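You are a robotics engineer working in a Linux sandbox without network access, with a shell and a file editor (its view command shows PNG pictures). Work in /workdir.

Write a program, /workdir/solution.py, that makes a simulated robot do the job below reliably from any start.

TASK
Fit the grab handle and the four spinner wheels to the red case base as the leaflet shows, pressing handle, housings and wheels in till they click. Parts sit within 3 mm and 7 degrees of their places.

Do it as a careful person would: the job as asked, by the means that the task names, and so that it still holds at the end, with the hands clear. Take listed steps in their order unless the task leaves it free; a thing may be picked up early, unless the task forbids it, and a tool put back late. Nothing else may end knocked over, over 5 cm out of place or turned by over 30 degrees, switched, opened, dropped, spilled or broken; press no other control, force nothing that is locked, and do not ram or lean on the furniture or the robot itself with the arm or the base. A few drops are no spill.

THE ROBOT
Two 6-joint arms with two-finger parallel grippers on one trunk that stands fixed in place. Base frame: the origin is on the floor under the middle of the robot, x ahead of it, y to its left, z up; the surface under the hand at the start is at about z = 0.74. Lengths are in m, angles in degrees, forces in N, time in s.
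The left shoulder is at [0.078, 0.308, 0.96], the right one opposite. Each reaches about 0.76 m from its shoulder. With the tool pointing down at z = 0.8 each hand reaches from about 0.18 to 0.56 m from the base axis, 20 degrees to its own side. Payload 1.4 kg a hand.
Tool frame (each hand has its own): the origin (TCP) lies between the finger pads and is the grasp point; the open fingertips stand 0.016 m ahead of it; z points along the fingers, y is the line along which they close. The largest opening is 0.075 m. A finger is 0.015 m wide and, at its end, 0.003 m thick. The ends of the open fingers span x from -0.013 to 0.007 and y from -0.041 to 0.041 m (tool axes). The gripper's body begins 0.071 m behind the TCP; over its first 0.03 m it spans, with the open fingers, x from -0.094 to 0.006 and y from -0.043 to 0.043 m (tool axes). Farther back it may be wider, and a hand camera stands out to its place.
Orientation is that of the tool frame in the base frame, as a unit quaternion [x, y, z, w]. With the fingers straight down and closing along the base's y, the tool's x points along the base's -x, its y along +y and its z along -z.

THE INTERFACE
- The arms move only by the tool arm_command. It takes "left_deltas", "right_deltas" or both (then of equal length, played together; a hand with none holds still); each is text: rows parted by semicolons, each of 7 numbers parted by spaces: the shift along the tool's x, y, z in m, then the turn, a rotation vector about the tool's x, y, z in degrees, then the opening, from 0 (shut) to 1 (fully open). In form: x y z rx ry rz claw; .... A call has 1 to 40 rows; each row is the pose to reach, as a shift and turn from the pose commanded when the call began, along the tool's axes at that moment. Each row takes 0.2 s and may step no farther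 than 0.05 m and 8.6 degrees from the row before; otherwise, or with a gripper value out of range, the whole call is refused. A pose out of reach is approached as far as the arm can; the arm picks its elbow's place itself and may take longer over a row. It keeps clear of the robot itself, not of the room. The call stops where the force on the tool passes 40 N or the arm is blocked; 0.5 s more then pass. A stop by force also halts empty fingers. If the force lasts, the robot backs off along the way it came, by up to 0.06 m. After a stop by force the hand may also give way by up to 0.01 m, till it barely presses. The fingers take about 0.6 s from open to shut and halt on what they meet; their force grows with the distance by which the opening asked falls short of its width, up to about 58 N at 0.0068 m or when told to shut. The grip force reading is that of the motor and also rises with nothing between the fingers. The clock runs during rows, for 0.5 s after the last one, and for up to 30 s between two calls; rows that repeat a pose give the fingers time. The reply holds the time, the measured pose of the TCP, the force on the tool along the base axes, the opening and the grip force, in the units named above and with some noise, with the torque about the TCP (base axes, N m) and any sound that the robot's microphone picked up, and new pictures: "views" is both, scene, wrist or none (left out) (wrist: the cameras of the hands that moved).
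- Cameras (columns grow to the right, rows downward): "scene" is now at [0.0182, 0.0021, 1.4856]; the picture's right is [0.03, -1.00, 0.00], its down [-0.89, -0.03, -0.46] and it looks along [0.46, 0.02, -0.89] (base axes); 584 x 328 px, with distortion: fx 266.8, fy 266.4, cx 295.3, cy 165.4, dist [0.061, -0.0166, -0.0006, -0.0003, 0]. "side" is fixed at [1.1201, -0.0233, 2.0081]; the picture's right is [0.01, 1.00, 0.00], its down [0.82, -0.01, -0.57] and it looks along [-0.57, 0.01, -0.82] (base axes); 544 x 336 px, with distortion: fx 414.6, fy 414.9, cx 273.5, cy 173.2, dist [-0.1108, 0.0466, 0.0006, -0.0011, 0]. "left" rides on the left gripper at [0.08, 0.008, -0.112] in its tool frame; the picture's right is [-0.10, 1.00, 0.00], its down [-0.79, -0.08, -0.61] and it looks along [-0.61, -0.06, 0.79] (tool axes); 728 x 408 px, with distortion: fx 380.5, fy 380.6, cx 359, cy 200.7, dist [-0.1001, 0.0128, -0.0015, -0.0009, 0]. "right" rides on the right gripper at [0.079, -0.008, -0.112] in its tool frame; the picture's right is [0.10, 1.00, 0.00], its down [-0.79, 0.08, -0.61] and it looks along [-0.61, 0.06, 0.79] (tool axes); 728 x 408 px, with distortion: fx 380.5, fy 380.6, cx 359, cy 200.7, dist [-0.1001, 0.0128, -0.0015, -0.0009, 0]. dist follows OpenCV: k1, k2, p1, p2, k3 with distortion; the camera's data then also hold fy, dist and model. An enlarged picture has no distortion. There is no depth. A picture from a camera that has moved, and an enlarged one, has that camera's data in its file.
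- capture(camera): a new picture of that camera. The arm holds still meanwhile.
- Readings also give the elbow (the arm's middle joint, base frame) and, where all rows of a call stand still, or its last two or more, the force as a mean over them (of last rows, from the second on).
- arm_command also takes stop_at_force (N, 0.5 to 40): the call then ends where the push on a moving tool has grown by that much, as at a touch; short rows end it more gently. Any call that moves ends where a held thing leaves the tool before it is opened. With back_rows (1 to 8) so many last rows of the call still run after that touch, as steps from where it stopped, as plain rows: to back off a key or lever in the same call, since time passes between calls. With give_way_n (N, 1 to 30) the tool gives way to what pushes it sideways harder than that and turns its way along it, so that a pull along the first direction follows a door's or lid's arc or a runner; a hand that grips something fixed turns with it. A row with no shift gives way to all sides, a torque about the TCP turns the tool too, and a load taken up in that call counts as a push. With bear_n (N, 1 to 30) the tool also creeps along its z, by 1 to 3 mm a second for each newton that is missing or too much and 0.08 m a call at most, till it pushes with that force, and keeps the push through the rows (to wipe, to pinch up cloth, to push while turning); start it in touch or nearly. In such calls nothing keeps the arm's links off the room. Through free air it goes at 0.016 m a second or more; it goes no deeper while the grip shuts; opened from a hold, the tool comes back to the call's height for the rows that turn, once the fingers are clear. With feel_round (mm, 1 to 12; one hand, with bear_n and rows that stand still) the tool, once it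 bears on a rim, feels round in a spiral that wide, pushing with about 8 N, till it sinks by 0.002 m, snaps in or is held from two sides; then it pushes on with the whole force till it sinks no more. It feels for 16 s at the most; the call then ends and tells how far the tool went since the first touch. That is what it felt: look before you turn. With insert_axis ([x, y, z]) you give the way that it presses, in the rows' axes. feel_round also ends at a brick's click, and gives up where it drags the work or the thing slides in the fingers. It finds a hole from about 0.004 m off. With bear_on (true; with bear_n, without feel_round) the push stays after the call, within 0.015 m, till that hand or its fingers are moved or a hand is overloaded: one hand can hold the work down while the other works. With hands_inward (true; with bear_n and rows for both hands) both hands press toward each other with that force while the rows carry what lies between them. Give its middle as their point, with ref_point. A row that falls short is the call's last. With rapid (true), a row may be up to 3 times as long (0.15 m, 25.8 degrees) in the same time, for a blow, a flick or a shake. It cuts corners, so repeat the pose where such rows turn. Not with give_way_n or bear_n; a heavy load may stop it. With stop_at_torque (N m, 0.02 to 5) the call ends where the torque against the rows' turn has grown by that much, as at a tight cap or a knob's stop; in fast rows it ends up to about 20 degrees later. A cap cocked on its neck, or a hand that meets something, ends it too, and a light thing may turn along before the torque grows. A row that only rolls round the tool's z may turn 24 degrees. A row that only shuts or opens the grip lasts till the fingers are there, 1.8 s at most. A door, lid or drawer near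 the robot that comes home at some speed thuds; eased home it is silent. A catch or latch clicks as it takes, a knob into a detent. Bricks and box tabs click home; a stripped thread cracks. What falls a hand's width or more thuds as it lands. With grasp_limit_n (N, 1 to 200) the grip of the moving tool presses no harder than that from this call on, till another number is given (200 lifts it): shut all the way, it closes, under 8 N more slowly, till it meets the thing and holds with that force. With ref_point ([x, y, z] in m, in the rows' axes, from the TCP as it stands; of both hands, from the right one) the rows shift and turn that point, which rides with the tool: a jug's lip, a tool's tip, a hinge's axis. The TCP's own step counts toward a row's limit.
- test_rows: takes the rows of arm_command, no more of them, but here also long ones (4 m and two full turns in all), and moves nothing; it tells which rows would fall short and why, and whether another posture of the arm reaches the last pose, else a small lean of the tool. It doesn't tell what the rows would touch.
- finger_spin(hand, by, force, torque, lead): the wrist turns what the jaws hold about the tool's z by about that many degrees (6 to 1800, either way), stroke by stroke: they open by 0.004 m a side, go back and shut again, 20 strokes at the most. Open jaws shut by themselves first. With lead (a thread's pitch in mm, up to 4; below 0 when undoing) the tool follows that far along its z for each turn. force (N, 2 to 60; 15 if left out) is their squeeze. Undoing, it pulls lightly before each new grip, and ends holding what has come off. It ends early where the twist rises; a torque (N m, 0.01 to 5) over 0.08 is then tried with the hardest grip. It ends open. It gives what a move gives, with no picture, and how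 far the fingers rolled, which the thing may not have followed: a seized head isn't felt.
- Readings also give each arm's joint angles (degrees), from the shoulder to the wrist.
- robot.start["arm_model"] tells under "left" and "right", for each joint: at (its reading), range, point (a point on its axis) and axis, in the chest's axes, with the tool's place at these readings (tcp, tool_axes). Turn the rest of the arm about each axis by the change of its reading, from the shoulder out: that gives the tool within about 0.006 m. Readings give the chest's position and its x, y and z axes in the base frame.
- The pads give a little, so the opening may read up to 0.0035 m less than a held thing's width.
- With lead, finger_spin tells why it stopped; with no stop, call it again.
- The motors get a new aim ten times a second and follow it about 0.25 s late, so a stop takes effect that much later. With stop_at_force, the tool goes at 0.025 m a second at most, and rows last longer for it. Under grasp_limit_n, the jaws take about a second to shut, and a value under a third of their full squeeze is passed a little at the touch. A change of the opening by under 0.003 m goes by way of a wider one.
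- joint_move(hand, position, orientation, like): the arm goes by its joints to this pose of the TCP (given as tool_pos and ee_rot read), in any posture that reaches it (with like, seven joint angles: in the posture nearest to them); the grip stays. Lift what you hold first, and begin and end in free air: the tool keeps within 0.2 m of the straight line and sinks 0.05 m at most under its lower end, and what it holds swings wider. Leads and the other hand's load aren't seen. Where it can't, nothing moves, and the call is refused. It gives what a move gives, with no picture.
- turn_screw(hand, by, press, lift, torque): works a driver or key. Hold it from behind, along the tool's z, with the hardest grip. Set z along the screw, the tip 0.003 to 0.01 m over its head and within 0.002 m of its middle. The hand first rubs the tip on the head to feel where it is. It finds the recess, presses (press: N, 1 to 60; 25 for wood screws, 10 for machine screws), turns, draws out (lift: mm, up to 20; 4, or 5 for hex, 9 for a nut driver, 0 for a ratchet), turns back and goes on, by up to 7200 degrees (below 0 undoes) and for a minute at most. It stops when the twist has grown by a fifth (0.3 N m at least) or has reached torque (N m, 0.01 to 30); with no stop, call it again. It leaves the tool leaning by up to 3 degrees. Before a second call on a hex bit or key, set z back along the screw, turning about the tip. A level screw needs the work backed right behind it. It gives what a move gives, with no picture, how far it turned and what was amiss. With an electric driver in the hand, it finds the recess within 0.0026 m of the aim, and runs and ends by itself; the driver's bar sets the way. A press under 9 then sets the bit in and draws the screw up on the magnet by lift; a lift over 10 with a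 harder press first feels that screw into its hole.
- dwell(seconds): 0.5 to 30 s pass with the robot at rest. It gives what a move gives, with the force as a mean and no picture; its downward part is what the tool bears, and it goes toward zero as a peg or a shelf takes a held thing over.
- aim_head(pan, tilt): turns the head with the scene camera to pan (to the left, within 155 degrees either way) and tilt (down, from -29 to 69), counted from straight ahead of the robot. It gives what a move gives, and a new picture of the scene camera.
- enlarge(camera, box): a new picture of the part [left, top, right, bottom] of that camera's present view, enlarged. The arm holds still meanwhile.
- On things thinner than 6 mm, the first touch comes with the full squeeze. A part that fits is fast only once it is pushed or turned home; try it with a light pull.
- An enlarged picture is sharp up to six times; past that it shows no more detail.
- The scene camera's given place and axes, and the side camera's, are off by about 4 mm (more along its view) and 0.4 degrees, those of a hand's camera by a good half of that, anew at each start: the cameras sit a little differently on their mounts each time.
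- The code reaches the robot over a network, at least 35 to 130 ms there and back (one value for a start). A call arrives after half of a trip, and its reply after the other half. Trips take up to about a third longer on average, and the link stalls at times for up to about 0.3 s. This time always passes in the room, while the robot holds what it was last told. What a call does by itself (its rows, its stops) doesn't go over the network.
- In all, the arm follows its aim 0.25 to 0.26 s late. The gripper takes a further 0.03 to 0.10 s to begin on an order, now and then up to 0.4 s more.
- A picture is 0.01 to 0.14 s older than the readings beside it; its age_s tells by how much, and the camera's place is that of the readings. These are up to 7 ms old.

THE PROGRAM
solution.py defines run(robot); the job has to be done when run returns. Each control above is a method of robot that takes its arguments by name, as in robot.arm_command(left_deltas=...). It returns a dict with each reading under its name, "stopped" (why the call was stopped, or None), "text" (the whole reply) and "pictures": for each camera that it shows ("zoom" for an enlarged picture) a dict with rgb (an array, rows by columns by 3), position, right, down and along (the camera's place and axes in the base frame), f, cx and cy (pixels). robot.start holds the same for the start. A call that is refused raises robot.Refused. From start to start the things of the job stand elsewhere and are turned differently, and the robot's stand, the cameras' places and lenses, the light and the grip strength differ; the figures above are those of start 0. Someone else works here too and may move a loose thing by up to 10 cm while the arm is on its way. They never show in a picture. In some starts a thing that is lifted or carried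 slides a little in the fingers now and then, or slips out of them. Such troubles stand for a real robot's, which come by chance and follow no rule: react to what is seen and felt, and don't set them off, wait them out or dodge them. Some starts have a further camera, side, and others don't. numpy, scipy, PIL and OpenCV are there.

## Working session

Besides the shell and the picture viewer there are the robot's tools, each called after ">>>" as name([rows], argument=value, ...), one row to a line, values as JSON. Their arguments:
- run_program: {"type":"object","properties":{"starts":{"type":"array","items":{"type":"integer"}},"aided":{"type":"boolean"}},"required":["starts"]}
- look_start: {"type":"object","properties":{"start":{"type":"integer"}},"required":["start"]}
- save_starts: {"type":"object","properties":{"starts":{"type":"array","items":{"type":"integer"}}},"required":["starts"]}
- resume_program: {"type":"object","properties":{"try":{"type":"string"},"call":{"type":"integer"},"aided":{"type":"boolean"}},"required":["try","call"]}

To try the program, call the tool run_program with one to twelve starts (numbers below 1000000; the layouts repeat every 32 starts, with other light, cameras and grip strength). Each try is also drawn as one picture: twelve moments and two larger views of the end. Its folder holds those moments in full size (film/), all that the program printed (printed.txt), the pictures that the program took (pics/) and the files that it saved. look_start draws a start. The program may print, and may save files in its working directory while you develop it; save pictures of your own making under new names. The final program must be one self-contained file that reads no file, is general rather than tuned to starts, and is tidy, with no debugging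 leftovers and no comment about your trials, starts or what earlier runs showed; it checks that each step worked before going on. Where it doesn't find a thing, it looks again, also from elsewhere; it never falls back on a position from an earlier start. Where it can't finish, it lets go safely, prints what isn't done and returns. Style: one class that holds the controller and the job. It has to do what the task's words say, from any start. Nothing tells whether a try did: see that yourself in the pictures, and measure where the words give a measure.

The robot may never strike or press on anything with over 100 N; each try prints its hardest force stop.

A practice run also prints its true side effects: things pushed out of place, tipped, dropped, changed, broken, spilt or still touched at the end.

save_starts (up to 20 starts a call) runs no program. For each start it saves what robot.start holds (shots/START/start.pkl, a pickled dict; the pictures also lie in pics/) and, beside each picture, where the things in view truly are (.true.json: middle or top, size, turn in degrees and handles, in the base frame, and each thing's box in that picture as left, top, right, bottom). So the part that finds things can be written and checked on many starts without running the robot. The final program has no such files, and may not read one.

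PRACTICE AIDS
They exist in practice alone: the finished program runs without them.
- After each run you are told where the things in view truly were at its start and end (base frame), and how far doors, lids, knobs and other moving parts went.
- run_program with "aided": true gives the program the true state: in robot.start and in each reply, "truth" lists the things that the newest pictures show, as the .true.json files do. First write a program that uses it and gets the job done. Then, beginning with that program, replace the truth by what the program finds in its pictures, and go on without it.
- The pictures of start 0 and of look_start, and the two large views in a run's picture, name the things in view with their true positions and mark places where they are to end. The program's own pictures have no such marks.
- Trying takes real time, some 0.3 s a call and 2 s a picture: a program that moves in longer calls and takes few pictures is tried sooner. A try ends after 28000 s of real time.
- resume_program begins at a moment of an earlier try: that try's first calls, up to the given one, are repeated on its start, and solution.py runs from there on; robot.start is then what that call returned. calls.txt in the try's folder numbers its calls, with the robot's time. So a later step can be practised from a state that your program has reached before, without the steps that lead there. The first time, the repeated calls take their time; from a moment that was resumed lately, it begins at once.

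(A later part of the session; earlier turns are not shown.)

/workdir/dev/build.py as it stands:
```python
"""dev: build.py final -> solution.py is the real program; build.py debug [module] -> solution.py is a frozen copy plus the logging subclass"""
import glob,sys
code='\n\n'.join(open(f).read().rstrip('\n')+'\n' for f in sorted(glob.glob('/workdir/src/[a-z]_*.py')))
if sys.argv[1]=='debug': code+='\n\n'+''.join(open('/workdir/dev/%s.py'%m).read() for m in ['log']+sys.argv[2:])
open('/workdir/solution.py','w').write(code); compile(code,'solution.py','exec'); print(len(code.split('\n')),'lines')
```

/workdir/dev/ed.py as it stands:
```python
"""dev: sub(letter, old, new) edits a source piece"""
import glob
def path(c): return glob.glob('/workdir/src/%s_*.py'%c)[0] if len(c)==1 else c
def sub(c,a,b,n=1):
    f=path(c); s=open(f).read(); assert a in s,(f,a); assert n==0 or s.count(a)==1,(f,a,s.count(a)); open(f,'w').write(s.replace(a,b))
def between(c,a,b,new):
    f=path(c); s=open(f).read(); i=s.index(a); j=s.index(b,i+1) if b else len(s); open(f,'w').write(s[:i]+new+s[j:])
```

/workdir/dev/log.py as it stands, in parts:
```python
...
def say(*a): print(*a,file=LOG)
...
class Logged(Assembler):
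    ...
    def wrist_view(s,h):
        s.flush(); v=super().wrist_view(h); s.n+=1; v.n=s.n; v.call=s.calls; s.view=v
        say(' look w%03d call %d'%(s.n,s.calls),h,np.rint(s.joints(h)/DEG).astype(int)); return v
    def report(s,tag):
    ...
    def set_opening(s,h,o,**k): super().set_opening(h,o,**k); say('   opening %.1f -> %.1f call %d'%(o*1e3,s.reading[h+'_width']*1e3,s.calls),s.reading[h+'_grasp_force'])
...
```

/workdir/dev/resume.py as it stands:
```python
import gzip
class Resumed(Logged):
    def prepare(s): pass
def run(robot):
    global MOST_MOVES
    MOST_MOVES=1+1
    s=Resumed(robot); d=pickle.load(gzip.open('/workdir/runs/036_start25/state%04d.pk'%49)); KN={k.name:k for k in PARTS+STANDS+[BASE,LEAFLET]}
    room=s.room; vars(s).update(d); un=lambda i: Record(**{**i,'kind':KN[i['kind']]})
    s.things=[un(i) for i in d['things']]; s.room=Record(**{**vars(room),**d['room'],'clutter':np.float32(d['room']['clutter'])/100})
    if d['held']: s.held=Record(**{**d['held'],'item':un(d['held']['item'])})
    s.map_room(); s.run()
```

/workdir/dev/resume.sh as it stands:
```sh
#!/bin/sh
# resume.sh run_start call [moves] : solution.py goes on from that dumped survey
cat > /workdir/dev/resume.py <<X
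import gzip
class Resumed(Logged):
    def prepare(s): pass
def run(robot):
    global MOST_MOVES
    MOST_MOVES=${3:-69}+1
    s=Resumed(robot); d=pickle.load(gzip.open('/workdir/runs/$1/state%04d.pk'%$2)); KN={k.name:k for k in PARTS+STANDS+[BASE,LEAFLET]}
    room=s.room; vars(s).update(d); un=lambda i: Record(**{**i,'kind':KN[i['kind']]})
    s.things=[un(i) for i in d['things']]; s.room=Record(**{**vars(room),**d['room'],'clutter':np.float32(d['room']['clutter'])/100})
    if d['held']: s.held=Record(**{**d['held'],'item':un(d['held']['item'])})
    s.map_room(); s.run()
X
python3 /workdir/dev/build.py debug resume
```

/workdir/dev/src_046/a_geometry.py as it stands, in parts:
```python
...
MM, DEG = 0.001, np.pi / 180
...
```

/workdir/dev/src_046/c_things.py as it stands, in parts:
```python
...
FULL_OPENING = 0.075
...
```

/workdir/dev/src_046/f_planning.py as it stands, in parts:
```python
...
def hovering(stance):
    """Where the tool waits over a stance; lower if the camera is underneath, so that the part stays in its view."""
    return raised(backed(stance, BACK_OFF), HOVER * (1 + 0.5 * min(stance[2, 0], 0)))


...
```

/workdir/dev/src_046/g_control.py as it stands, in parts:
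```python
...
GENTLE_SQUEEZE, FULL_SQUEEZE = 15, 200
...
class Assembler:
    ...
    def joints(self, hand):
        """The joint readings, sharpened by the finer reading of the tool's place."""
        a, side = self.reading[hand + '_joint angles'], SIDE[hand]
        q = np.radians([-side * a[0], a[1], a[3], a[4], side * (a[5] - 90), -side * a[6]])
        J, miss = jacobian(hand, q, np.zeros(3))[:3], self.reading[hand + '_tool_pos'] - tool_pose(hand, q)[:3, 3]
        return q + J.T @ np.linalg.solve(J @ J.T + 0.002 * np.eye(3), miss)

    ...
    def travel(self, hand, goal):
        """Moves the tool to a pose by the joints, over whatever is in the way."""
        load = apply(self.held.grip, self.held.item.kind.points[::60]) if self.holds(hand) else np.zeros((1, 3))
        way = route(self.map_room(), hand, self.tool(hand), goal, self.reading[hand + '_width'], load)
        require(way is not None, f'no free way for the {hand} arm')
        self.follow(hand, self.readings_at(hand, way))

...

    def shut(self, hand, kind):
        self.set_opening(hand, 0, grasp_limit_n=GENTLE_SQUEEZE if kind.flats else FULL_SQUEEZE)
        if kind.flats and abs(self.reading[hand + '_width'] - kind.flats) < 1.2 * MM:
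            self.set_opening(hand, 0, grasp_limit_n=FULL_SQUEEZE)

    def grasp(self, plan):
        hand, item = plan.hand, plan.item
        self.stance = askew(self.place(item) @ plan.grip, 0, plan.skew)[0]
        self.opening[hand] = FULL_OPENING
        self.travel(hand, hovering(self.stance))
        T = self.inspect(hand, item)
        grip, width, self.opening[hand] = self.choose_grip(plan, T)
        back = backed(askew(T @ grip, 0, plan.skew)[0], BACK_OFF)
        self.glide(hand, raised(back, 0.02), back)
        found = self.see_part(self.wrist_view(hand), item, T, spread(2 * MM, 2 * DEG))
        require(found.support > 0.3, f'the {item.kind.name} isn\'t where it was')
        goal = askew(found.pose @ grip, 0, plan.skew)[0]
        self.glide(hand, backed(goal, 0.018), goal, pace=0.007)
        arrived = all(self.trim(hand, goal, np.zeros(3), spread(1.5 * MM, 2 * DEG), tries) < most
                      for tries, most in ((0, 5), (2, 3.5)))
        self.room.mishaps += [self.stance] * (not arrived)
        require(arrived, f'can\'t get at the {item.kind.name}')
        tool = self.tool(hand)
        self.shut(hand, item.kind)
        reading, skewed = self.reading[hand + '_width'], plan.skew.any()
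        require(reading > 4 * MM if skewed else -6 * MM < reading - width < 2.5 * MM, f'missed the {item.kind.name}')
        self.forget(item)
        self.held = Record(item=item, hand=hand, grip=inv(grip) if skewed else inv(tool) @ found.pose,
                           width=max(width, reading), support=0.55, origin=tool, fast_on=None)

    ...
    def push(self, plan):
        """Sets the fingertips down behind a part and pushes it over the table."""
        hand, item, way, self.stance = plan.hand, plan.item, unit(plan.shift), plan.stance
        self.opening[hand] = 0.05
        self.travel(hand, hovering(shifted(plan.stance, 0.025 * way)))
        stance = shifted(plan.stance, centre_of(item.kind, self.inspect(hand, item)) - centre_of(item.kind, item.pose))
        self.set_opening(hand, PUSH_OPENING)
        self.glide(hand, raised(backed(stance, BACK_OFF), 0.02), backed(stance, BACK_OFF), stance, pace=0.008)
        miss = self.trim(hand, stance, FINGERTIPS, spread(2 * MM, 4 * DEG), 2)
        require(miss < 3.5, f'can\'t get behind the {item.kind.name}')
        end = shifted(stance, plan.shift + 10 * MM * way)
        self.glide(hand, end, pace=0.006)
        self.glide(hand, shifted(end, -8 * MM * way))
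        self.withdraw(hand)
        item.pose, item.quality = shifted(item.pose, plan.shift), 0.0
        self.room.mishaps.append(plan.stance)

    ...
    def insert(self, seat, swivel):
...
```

View /tmp/m.png

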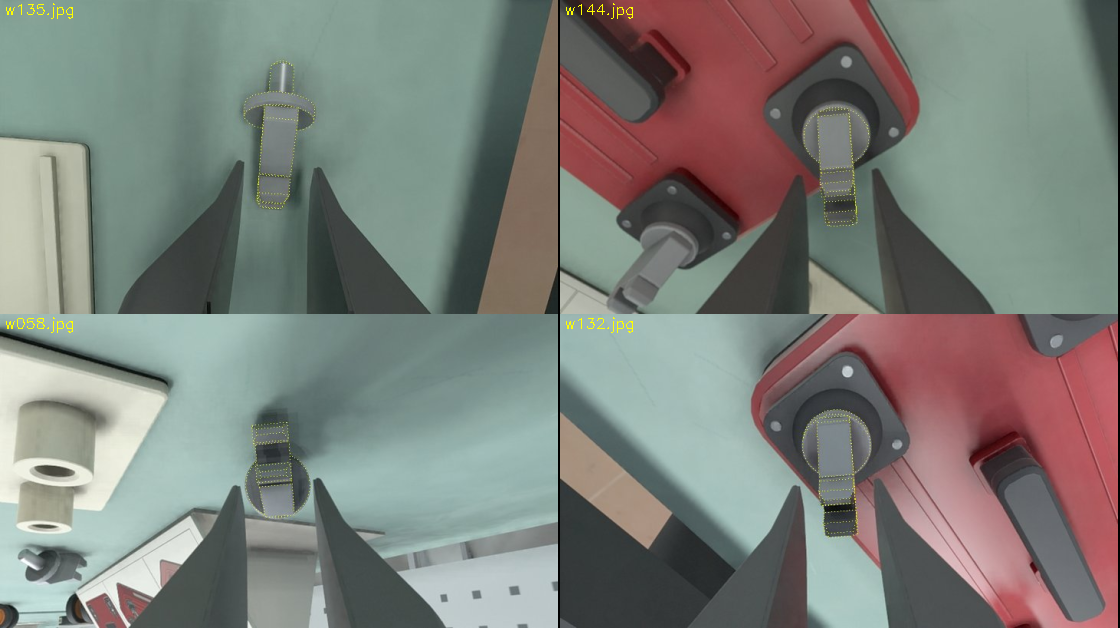

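```bash
cd /workdir; cat > /tmp/e.py <<'E'
import sys; sys.path.insert(0,'/workdir/dev')
from ed import *
sub('g','''        self.opening[hand] = FULL_OPENING
        self.travel(hand, hovering(self.stance))
''','''        self.ready_fingers(hand, FULL_OPENING)
        self.travel(hand, hovering(self.stance))
''')
sub('g','''        self.opening[hand] = 0.05
''','''        self.ready_fingers(hand, 0.05)
''')
sub('g','''    def shut(self, hand, kind):
''','''    def ready_fingers(self, hand, opening):
        """Opens an empty hand and lifts the limit on its squeeze, under which the fingers narrow only slowly."""
        self.set_opening(hand, opening, grasp_limit_n=FULL_SQUEEZE)

    def shut(self, hand, kind):
''')
sub('dev/log.py',"say(' look w%03d call %d'%(s.n,s.calls),h,np.rint(s.joints(h)/DEG).astype(int))","say(' look w%03d call %d'%(s.n,s.calls),h,np.rint(s.joints(h)/DEG).astype(int),*(['WIDE %.0f'%(s.reading[h+'_width']*1e3)] if s.opening[h] and s.reading[h+'_width']>s.opening[h]+.003 else []))")
E
python3 /tmp/e.py; awk 'length>120' src/*.py; sh dev/resume.sh 046_start104 435 1
```

```text
2261 lines
```

>>> resume_program(try="046_start104", call=435)

```text
start 104: the program ran to its end; ended at 652 s after 50 calls; force stops 0; side effects: none; picture: runs/047_start104/film.png
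truly, at the start (base frame, m): red case base middle [0.405, 0.022, 0.767], turned -89.0 degrees; wheel fork middle [0.365, 0.214, 0.754], turned 173.0 degrees; wheel fork middle [0.544, 0.107, 0.753], turned -146.0 degrees; wheel fork middle [0.529, 0.429, 0.754], turned 58.0 degrees; wheel fork middle [0.338, 0.51, 0.754], turned -35.0 degrees; swivel housing middle [0.253, 0.335, 0.754], turned 106.0 degrees; twin wheel middle [0.635, -0.167, 0.765], turned 85.0 degrees; swivel housing middle [0.384, 0.414, 0.754], turned 174.0 degrees; twin wheel middle [0.312, -0.383, 0.765], turned 42.0 degrees; swivel housing middle [0.298, 0.229, 0.754], turned -85.0 degrees; twin wheel middle [0.319, -0.178, 0.765], turned -59.0 degrees; swivel housing middle [0.368, 0.318, 0.754], turned 74.0 degrees; twin wheel middle [0.321, -0.296, 0.765], turned 10.0 degrees; grab handle middle [0.419, -0.41, 0.758], turned -165.0 degrees; wheel stand middle [0.475, -0.25, 0.745], turned -90.0 degrees; fork stand middle [0.5, 0.305, 0.752], turned -90.0 degrees
truly, at the end (base frame, m): red case base middle [0.404, 0.022, 0.767], turned -89.0 degrees; wheel fork middle [0.35, 0.133, 0.823], turned -87.0 degrees; wheel fork middle [0.372, 0.403, 0.754], turned 179.0 degrees; wheel fork middle [0.464, 0.134, 0.823], turned -88.0 degrees; wheel fork middle [0.467, -0.089, 0.823], turned -89.0 degrees; swivel housing middle [0.459, 0.135, 0.798], turned 91.0 degrees; twin wheel middle [0.635, -0.167, 0.765], turned 85.0 degrees; swivel housing middle [0.349, -0.091, 0.798], turned 1.0 degrees; twin wheel middle [0.312, -0.383, 0.765], turned 42.0 degrees; swivel housing middle [0.463, -0.089, 0.798], turned 1.0 degrees; twin wheel middle [0.319, -0.178, 0.765], turned -59.0 degrees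; swivel housing middle [0.345, 0.133, 0.798], turned -89.0 degrees; twin wheel middle [0.321, -0.296, 0.765], turned 10.0 degrees; grab handle middle [0.404, 0.022, 0.803], turned -89.0 degrees
Not fitted: 1 x wheel fork, 4 x twin wheel
```

```bash
cd /workdir && python3 dev/build.py final && cp solution.py dev/final_048.py && wc -l solution.py && awk 'length>120' solution.py | head && python3 dev/unused.py && python3 -c "import ast;ast.parse(open('solution.py').read())" && grep -n "open(\|pickle\|imwrite\|truth" solution.py | head
```

```text
2155 lines
2154 solution.py
unused def __init__
```

>>> run_program(starts=[148,139,136,129,141,150,155,158])

```text
start 148: the program ran to its end; ended at 945 s after 766 calls; force stops 0; side effects: none; picture: runs/048_start148/film.png
truly, at the start (base frame, m): red case base middle [0.359, 0.021, 0.767], turned -88.0 degrees; wheel fork middle [0.427, 0.213, 0.754], turned -123.0 degrees; wheel fork middle [0.571, 0.357, 0.754], turned 44.0 degrees; wheel fork middle [0.531, 0.109, 0.754], turned -123.0 degrees; wheel fork middle [0.225, 0.056, 0.754], turned -140.0 degrees; swivel housing middle [0.41, 0.456, 0.754], turned 117.0 degrees; twin wheel middle [0.637, -0.204, 0.765], turned -129.0 degrees; swivel housing middle [0.247, 0.265, 0.754], turned -178.0 degrees; twin wheel middle [0.539, -0.39, 0.765], turned -60.0 degrees; swivel housing middle [0.331, 0.282, 0.754], turned -60.0 degrees; twin wheel middle [0.42, -0.411, 0.765], turned 162.0 degrees; swivel housing middle [0.303, 0.455, 0.754], turned 49.0 degrees; twin wheel middle [0.209, -0.089, 0.765], turned 67.0 degrees; grab handle middle [0.274, -0.343, 0.758], turned -3.0 degrees; fork stand middle [0.46, 0.306, 0.752], turned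 -83.0 degrees; wheel stand middle [0.425, -0.25, 0.745], turned -90.0 degrees
truly, at the end (base frame, m): red case base middle [0.356, 0.024, 0.766], turned -88.0 degrees; wheel fork middle [0.3, 0.134, 0.823], turned -87.0 degrees; wheel fork middle [0.414, 0.137, 0.823], turned -88.0 degrees; wheel fork middle [0.306, -0.09, 0.823], turned -89.0 degrees; wheel fork middle [0.42, -0.087, 0.823], turned -89.0 degrees; swivel housing middle [0.302, -0.09, 0.798], turned 2.0 degrees; twin wheel middle [0.314, -0.09, 0.844], turned -89.0 degrees; swivel housing middle [0.409, 0.137, 0.798], turned -88.0 degrees; twin wheel middle [0.422, 0.137, 0.844], turned -88.0 degrees; swivel housing middle [0.416, -0.087, 0.798], turned -89.0 degrees; twin wheel middle [0.428, -0.087, 0.844], turned 91.0 degrees; swivel housing middle [0.295, 0.134, 0.798], turned 91.0 degrees; twin wheel middle [0.308, 0.134, 0.844], turned 93.0 degrees; grab handle middle [0.356, 0.024, 0.803], turned 92.0 degrees
All parts are fitted.

start 139: the program ran to its end; ended at 1557 s after 1033 calls; force stops 0; side effects: none; picture: runs/048_start139/film.png
truly, at the start (base frame, m): red case base middle [0.355, 0.13, 0.767], turned -90.0 degrees; wheel fork middle [0.53, 0.283, 0.754], turned -68.0 degrees; wheel fork middle [0.518, 0.164, 0.754], turned -160.0 degrees; wheel fork middle [0.344, 0.533, 0.753], turned 113.0 degrees; wheel fork middle [0.22, 0.232, 0.754], turned -146.0 degrees; swivel housing middle [0.206, 0.082, 0.754], turned 137.0 degrees; twin wheel middle [0.22, -0.107, 0.765], turned 161.0 degrees; swivel housing middle [0.231, 0.463, 0.754], turned 12.0 degrees; twin wheel middle [0.638, -0.077, 0.765], turned -163.0 degrees; swivel housing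 middle [0.326, 0.394, 0.754], turned -90.0 degrees; twin wheel middle [0.381, -0.154, 0.771], turned -90.0 degrees; swivel housing middle [0.209, 0.347, 0.754], turned -167.0 degrees; twin wheel middle [0.496, -0.039, 0.765], turned -44.0 degrees; grab handle middle [0.289, -0.105, 0.758], turned -92.0 degrees; wheel stand middle [0.425, -0.15, 0.745], turned -90.0 degrees; fork stand middle [0.45, 0.405, 0.752], turned -90.0 degrees
truly, at the end (base frame, m): red case base middle [0.358, 0.13, 0.766], turned -89.0 degrees; wheel fork middle [0.42, 0.018, 0.823], turned -90.0 degrees; wheel fork middle [0.418, 0.242, 0.823], turned -91.0 degrees; wheel fork middle [0.304, 0.241, 0.823], turned -89.0 degrees; wheel fork middle [0.307, 0.017, 0.823], turned -91.0 degrees; swivel housing middle [0.416, 0.019, 0.798], turned -179.0 degrees; twin wheel middle [0.312, 0.242, 0.844], turned -89.0 degrees; swivel housing middle [0.413, 0.243, 0.798], turned -180.0 degrees; twin wheel middle [0.315, 0.017, 0.844], turned -89.0 degrees; swivel housing middle [0.302, 0.017, 0.798], turned -179.0 degrees; twin wheel middle [0.427, 0.242, 0.844], turned -90.0 degrees; swivel housing middle [0.299, 0.241, 0.798], turned -89.0 degrees; twin wheel middle [0.429, 0.018, 0.844], turned -90.0 degrees; grab handle middle [0.358, 0.13, 0.803], turned -89.0 degrees
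Setback: the left arm stopped: out of reach
Setback: the right arm stopped: out of reach
Setback: the right arm stopped: out of reach
Setback: the right arm stopped: out of reach
Setback: the right arm stopped: out of reach
Setback: the right arm stopped: out of reach
Setback: the right arm stopped: out of reach
Setback: the right arm stopped: out of reach
Setback: the right arm stopped: out of reach
Setback: the right arm stopped: out of reach
Setback: the right arm stopped: out of reach
All parts are fitted.

start 136: the program ran to its end; ended at 850 s after 681 calls; force stops 0; side effects: none; picture: runs/048_start136/film.png
truly, at the start (base frame, m): red case base middle [0.405, 0.022, 0.767], turned -89.0 degrees; wheel fork middle [0.365, 0.214, 0.754], turned 173.0 degrees; wheel fork middle [0.544, 0.107, 0.753], turned -146.0 degrees; wheel fork middle [0.529, 0.429, 0.754], turned 58.0 degrees; wheel fork middle [0.338, 0.51, 0.754], turned -35.0 degrees; swivel housing middle [0.253, 0.335, 0.754], turned 106.0 degrees; twin wheel middle [0.635, -0.167, 0.765], turned 85.0 degrees; swivel housing middle [0.384, 0.414, 0.754], turned 174.0 degrees; twin wheel middle [0.312, -0.383, 0.765], turned 42.0 degrees; swivel housing middle [0.298, 0.229, 0.754], turned -85.0 degrees; twin wheel middle [0.319, -0.178, 0.765], turned -59.0 degrees; swivel housing middle [0.368, 0.318, 0.754], turned 74.0 degrees; twin wheel middle [0.321, -0.296, 0.765], turned 10.0 degrees; grab handle middle [0.419, -0.41, 0.758], turned -165.0 degrees; fork stand middle [0.5, 0.305, 0.752], turned -90.0 degrees; leaflet middle [0.692, 0.133, 0.873], turned -92.0 degrees
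truly, at the end (base frame, m): red case base middle [0.405, 0.021, 0.766], turned -89.0 degrees; wheel fork middle [0.351, 0.133, 0.823], turned -90.0 degrees; wheel fork middle [0.353, -0.091, 0.823], turned -89.0 degrees; wheel fork middle [0.465, 0.134, 0.823], turned -93.0 degrees; wheel fork middle [0.467, -0.09, 0.823], turned -90.0 degrees; swivel housing middle [0.46, 0.134, 0.798], turned -179.0 degrees; twin wheel middle [0.359, 0.133, 0.844], turned 90.0 degrees; swivel housing middle [0.346, 0.133, 0.798], turned 91.0 degrees; twin wheel middle [0.473, 0.133, 0.844], turned 88.0 degrees; swivel housing middle [0.349, -0.091, 0.798], turned 1.0 degrees; twin wheel middle [0.476, -0.09, 0.844], turned -89.0 degrees; swivel housing middle [0.463, -0.09, 0.798], turned 0.0 degrees; twin wheel middle [0.361, -0.091, 0.844], turned 90.0 degrees; grab handle middle [0.405, 0.021, 0.803], turned -89.0 degrees
All parts are fitted.

start 129: the program ran to its end; ended at 780 s after 643 calls; force stops 0; side effects: none; picture: runs/048_start129/film.png
truly, at the start (base frame, m): red case base middle [0.455, 0.08, 0.767], turned -90.0 degrees; wheel fork middle [0.394, 0.429, 0.754], turned 84.0 degrees; wheel fork middle [0.537, 0.423, 0.756], turned -174.0 degrees; wheel fork middle [0.663, 0.348, 0.754], turned -3.0 degrees; wheel fork middle [0.387, 0.4, 0.754], turned -115.0 degrees; swivel housing middle [0.306, 0.197, 0.754], turned 78.0 degrees; twin wheel middle [0.498, -0.098, 0.765], turned -64.0 degrees; swivel housing middle [0.309, 0.298, 0.754], turned -86.0 degrees; twin wheel middle [0.353, -0.3, 0.765], turned -107.0 degrees; swivel housing middle [0.304, 0.11, 0.754], turned 156.0 degrees; twin wheel middle [0.364, -0.211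, 0.765], turned 53.0 degrees; swivel housing middle [0.429, 0.312, 0.754], turned -29.0 degrees; twin wheel middle [0.646, -0.297, 0.765], turned -64.0 degrees; grab handle middle [0.284, -0.264, 0.758], turned -100.0 degrees; wheel stand middle [0.506, -0.195, 0.745], turned -87.0 degrees; fork stand middle [0.55, 0.355, 0.752], turned -90.0 degrees
truly, at the end (base frame, m): red case base middle [0.453, 0.08, 0.766], turned -90.0 degrees; wheel fork middle [0.401, 0.192, 0.823], turned -90.0 degrees; wheel fork middle [0.515, 0.192, 0.823], turned -91.0 degrees; wheel fork middle [0.514, -0.032, 0.823], turned -90.0 degrees; wheel fork middle [0.4, -0.032, 0.823], turned -90.0 degrees; swivel housing middle [0.509, -0.032, 0.798], turned 0.0 degrees; twin wheel middle [0.409, 0.192, 0.844], turned -90.0 degrees; swivel housing middle [0.395, -0.031, 0.798], turned 180.0 degrees; twin wheel middle [0.408, -0.032, 0.844], turned -90.0 degrees; swivel housing middle [0.511, 0.192, 0.798], turned 0.0 degrees; twin wheel middle [0.523, 0.192, 0.844], turned 89.0 degrees; swivel housing middle [0.397, 0.193, 0.798], turned -90.0 degrees; twin wheel middle [0.522, -0.032, 0.844], turned -90.0 degrees; grab handle middle [0.453, 0.08, 0.803], turned -90.0 degrees
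Setback: can't get at the twin wheel
All parts are fitted.

start 141: the program ran to its end; ended at 914 s after 679 calls; force stops 0; side effects: none; picture: runs/048_start141/film.png
truly, at the start (base frame, m): red case base middle [0.42, -0.006, 0.767], turned -84.0 degrees; wheel fork middle [0.643, 0.215, 0.753], turned -53.0 degrees; wheel fork middle [0.556, 0.079, 0.754], turned 108.0 degrees; wheel fork middle [0.758, 0.237, 0.754], turned 174.0 degrees; wheel fork middle [0.523, 0.36, 0.753], turned -59.0 degrees; swivel housing middle [0.312, 0.232, 0.754], turned -70.0 degrees; twin wheel middle [0.499, -0.451, 0.765], turned -112.0 degrees; swivel housing middle [0.414, 0.288, 0.754], turned 110.0 degrees; twin wheel middle [0.691, -0.344, 0.765], turned -92.0 degrees; swivel housing middle [0.434, 0.207, 0.754], turned -95.0 degrees; twin wheel middle [0.647, -0.434, 0.765], turned 145.0 degrees; swivel housing middle [0.399, 0.385, 0.754], turned -120.0 degrees; twin wheel middle [0.34, -0.351, 0.765], turned -47.0 degrees; grab handle middle [0.335, -0.235, 0.758], turned -40.0 degrees; fork stand middle [0.543, 0.24, 0.752], turned -88.0 degrees; wheel stand middle [0.525, -0.3, 0.745], turned -90.0 degrees
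truly, at the end (base frame, m): red case base middle [0.417, -0.004, 0.766], turned -84.0 degrees; wheel fork middle [0.376, -0.121, 0.823], turned -84.0 degrees; wheel fork middle [0.489, -0.109, 0.823], turned -84.0 degrees; wheel fork middle [0.353, 0.102, 0.823], turned -85.0 degrees; wheel fork middle [0.467, 0.113, 0.823], turned -85.0 degrees; swivel housing middle [0.485, -0.11, 0.798], turned -84.0 degrees; twin wheel middle [0.475, 0.114, 0.844], turned -84.0 degrees; swivel housing middle [0.372, -0.121, 0.798], turned 6.0 degrees; twin wheel middle [0.385, -0.12, 0.844], turned -84.0 degrees; swivel housing middle [0.348, 0.101, 0.798], turned -84.0 degrees; twin wheel middle [0.362, 0.102, 0.844], turned -83.0 degrees; swivel housing middle [0.462, 0.113, 0.798], turned 96.0 degrees; twin wheel middle [0.498, -0.108, 0.844], turned -83.0 degrees; grab handle middle [0.417, -0.004, 0.803], turned 96.0 degrees
All parts are fitted.

start 150: the program ran to its end; ended at 813 s after 634 calls; force stops 0; side effects: none; picture: runs/048_start150/film.png
truly, at the start (base frame, m): red case base middle [0.356, 0.164, 0.767], turned -1.0 degrees; wheel fork middle [0.451, 0.55, 0.754], turned -107.0 degrees; wheel fork middle [0.654, 0.372, 0.754], turned -42.0 degrees; wheel fork middle [0.466, 0.479, 0.753], turned 144.0 degrees; wheel fork middle [0.446, 0.315, 0.769], turned 61.0 degrees; swivel housing middle [0.226, 0.374, 0.754], turned -82.0 degrees; twin wheel middle [0.284, -0.112, 0.765], turned -19.0 degrees; swivel housing middle [0.214, 0.475, 0.754], turned 150.0 degrees; twin wheel middle [0.275, 0.013, 0.765], turned 92.0 degrees; swivel housing middle [0.323, 0.358, 0.754], turned -42.0 degrees; twin wheel middle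 [0.268, -0.325, 0.765], turned 35.0 degrees; swivel housing middle [0.327, 0.496, 0.754], turned 70.0 degrees; twin wheel middle [0.384, -0.187, 0.773], turned -77.0 degrees; grab handle middle [0.45, -0.015, 0.758], turned -169.0 degrees; wheel stand middle [0.425, -0.2, 0.745], turned -90.0 degrees; fork stand middle [0.45, 0.355, 0.752], turned -90.0 degrees
truly, at the end (base frame, m): red case base middle [0.355, 0.163, 0.766], turned -1.0 degrees; wheel fork middle [0.466, 0.109, 0.823], turned -1.0 degrees; wheel fork middle [0.243, 0.112, 0.823], turned -1.0 degrees; wheel fork middle [0.243, 0.226, 0.823], turned 0.0 degrees; wheel fork middle [0.467, 0.224, 0.823], turned 0.0 degrees; swivel housing middle [0.466, 0.105, 0.798], turned 0.0 degrees; twin wheel middle [0.467, 0.232, 0.844], turned 180.0 degrees; swivel housing middle [0.244, 0.222, 0.798], turned -91.0 degrees; twin wheel middle [0.243, 0.235, 0.844], turned -1.0 degrees; swivel housing middle [0.468, 0.219, 0.798], turned -91.0 degrees; twin wheel middle [0.466, 0.118, 0.844], turned 179.0 degrees; swivel housing middle [0.242, 0.108, 0.798], turned 89.0 degrees; twin wheel middle [0.243, 0.12, 0.844], turned -1.0 degrees; grab handle middle [0.355, 0.163, 0.803], turned 179.0 degrees
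Setback: the wheel fork didn't go in
All parts are fitted.

start 155: the program ran to its end; ended at 1045 s after 819 calls; force stops 0; side effects: none; picture: runs/048_start155/film.png
truly, at the start (base frame, m): red case base middle [0.397, 0.123, 0.767], turned -87.0 degrees; wheel fork middle [0.553, 0.499, 0.754], turned -150.0 degrees; wheel fork middle [0.365, 0.51, 0.754], turned -44.0 degrees; wheel fork middle [0.586, 0.44, 0.755], turned 148.0 degrees; wheel fork middle [0.349, 0.332, 0.754], turned 81.0 degrees; swivel housing middle [0.304, 0.382, 0.754], turned -12.0 degrees; twin wheel middle [0.524, -0.205, 0.772], turned 97.0 degrees; swivel housing middle [0.305, 0.56, 0.754], turned 5.0 degrees; twin wheel middle [0.505, -0.313, 0.765], turned -45.0 degrees; swivel housing middle [0.629, 0.436, 0.754], turned 55.0 degrees; twin wheel middle [0.546, 0.191, 0.765], turned -30.0 degrees; swivel housing middle [0.247, 0.293, 0.754], turned -172.0 degrees; twin wheel middle [0.312, -0.316, 0.765], turned 114.0 degrees; grab handle middle [0.323, -0.131, 0.758], turned -25.0 degrees; wheel stand middle [0.485, -0.141, 0.745], turned -94.0 degrees; fork stand middle [0.5, 0.405, 0.752], turned -90.0 degrees
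truly, at the end (base frame, m): red case base middle [0.395, 0.123, 0.766], turned -88.0 degrees; wheel fork middle [0.347, 0.009, 0.823], turned -89.0 degrees; wheel fork middle [0.461, 0.014, 0.823], turned -88.0 degrees; wheel fork middle [0.338, 0.233, 0.823], turned -89.0 degrees; wheel fork middle [0.451, 0.238, 0.823], turned -88.0 degrees; swivel housing middle [0.447, 0.238, 0.798], turned -87.0 degrees; twin wheel middle [0.346, 0.233, 0.844], turned 92.0 degrees; swivel housing middle [0.343, 0.009, 0.798], turned -178.0 degrees; twin wheel middle [0.356, 0.009, 0.844], turned -89.0 degrees; swivel housing middle [0.333, 0.233, 0.798], turned 3.0 degrees; twin wheel middle [0.46, 0.239, 0.844], turned -88.0 degrees; swivel housing middle [0.456, 0.014, 0.798], turned -177.0 degrees; twin wheel middle [0.47, 0.015, 0.844], turned 92.0 degrees; grab handle middle [0.395, 0.123, 0.803], turned -87.0 degrees
Setback: can't get at the swivel housing
Setback: the wheel fork isn't where it was
Setback: can't get at the twin wheel
Setback: the twin wheel didn't click
All parts are fitted.

start 158: the program ran to its end; ended at 943 s after 733 calls; force stops 0; side effects: none; picture: runs/048_start158/film.png
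truly, at the start (base frame, m): red case base middle [0.455, 0.08, 0.767], turned -90.0 degrees; wheel fork middle [0.66, 0.465, 0.754], turned 15.0 degrees; wheel fork middle [0.603, 0.459, 0.754], turned -112.0 degrees; wheel fork middle [0.448, 0.498, 0.754], turned 75.0 degrees; wheel fork middle [0.587, 0.176, 0.754], turned 91.0 degrees; swivel housing middle [0.302, 0.191, 0.754], turned 161.0 degrees; twin wheel middle [0.611, 0.107, 0.765], turned -47.0 degrees; swivel housing middle [0.338, 0.288, 0.754], turned 150.0 degrees; twin wheel middle [0.62, -0.011, 0.765], turned -158.0 degrees; swivel housing middle [0.337, 0.472, 0.754], turned -138.0 degrees; twin wheel middle [0.304, -0.053, 0.765], turned 31.0 degrees; swivel housing middle [0.412, 0.373, 0.754], turned 171.0 degrees; twin wheel middle [0.353, -0.297, 0.765], turned -65.0 degrees; grab handle middle [0.347, -0.153, 0.758], turned 168.0 degrees; fork stand middle [0.55, 0.355, 0.752], turned -90.0 degrees; wheel stand middle [0.525, -0.2, 0.745], turned -90.0 degrees
truly, at the end (base frame, m): red case base middle [0.455, 0.081, 0.766], turned -90.0 degrees; wheel fork middle [0.402, -0.031, 0.823], turned -90.0 degrees; wheel fork middle [0.403, 0.193, 0.823], turned -90.0 degrees; wheel fork middle [0.517, 0.192, 0.823], turned -90.0 degrees; wheel fork middle [0.516, -0.031, 0.823], turned -89.0 degrees; swivel housing middle [0.513, 0.193, 0.798], turned -90.0 degrees; twin wheel middle [0.412, 0.193, 0.844], turned 90.0 degrees; swivel housing middle [0.399, 0.193, 0.798], turned 0.0 degrees; twin wheel middle [0.411, -0.031, 0.844], turned 90.0 degrees; swivel housing middle [0.512, -0.031, 0.798], turned 180.0 degrees; twin wheel middle [0.526, 0.192, 0.844], turned 90.0 degrees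; swivel housing middle [0.398, -0.031, 0.798], turned 90.0 degrees; twin wheel middle [0.525, -0.031, 0.844], turned -90.0 degrees; grab handle middle [0.455, 0.081, 0.803], turned 90.0 degrees
All parts are fitted.
```

```bash
cd /workdir && cmp solution.py dev/final_048.py && echo same && ls runs | tail -10
```

```text
same
046_start98
047_start104
048_start129
048_start136
048_start139
048_start141
048_start148
048_start150
048_start155
048_start158
```

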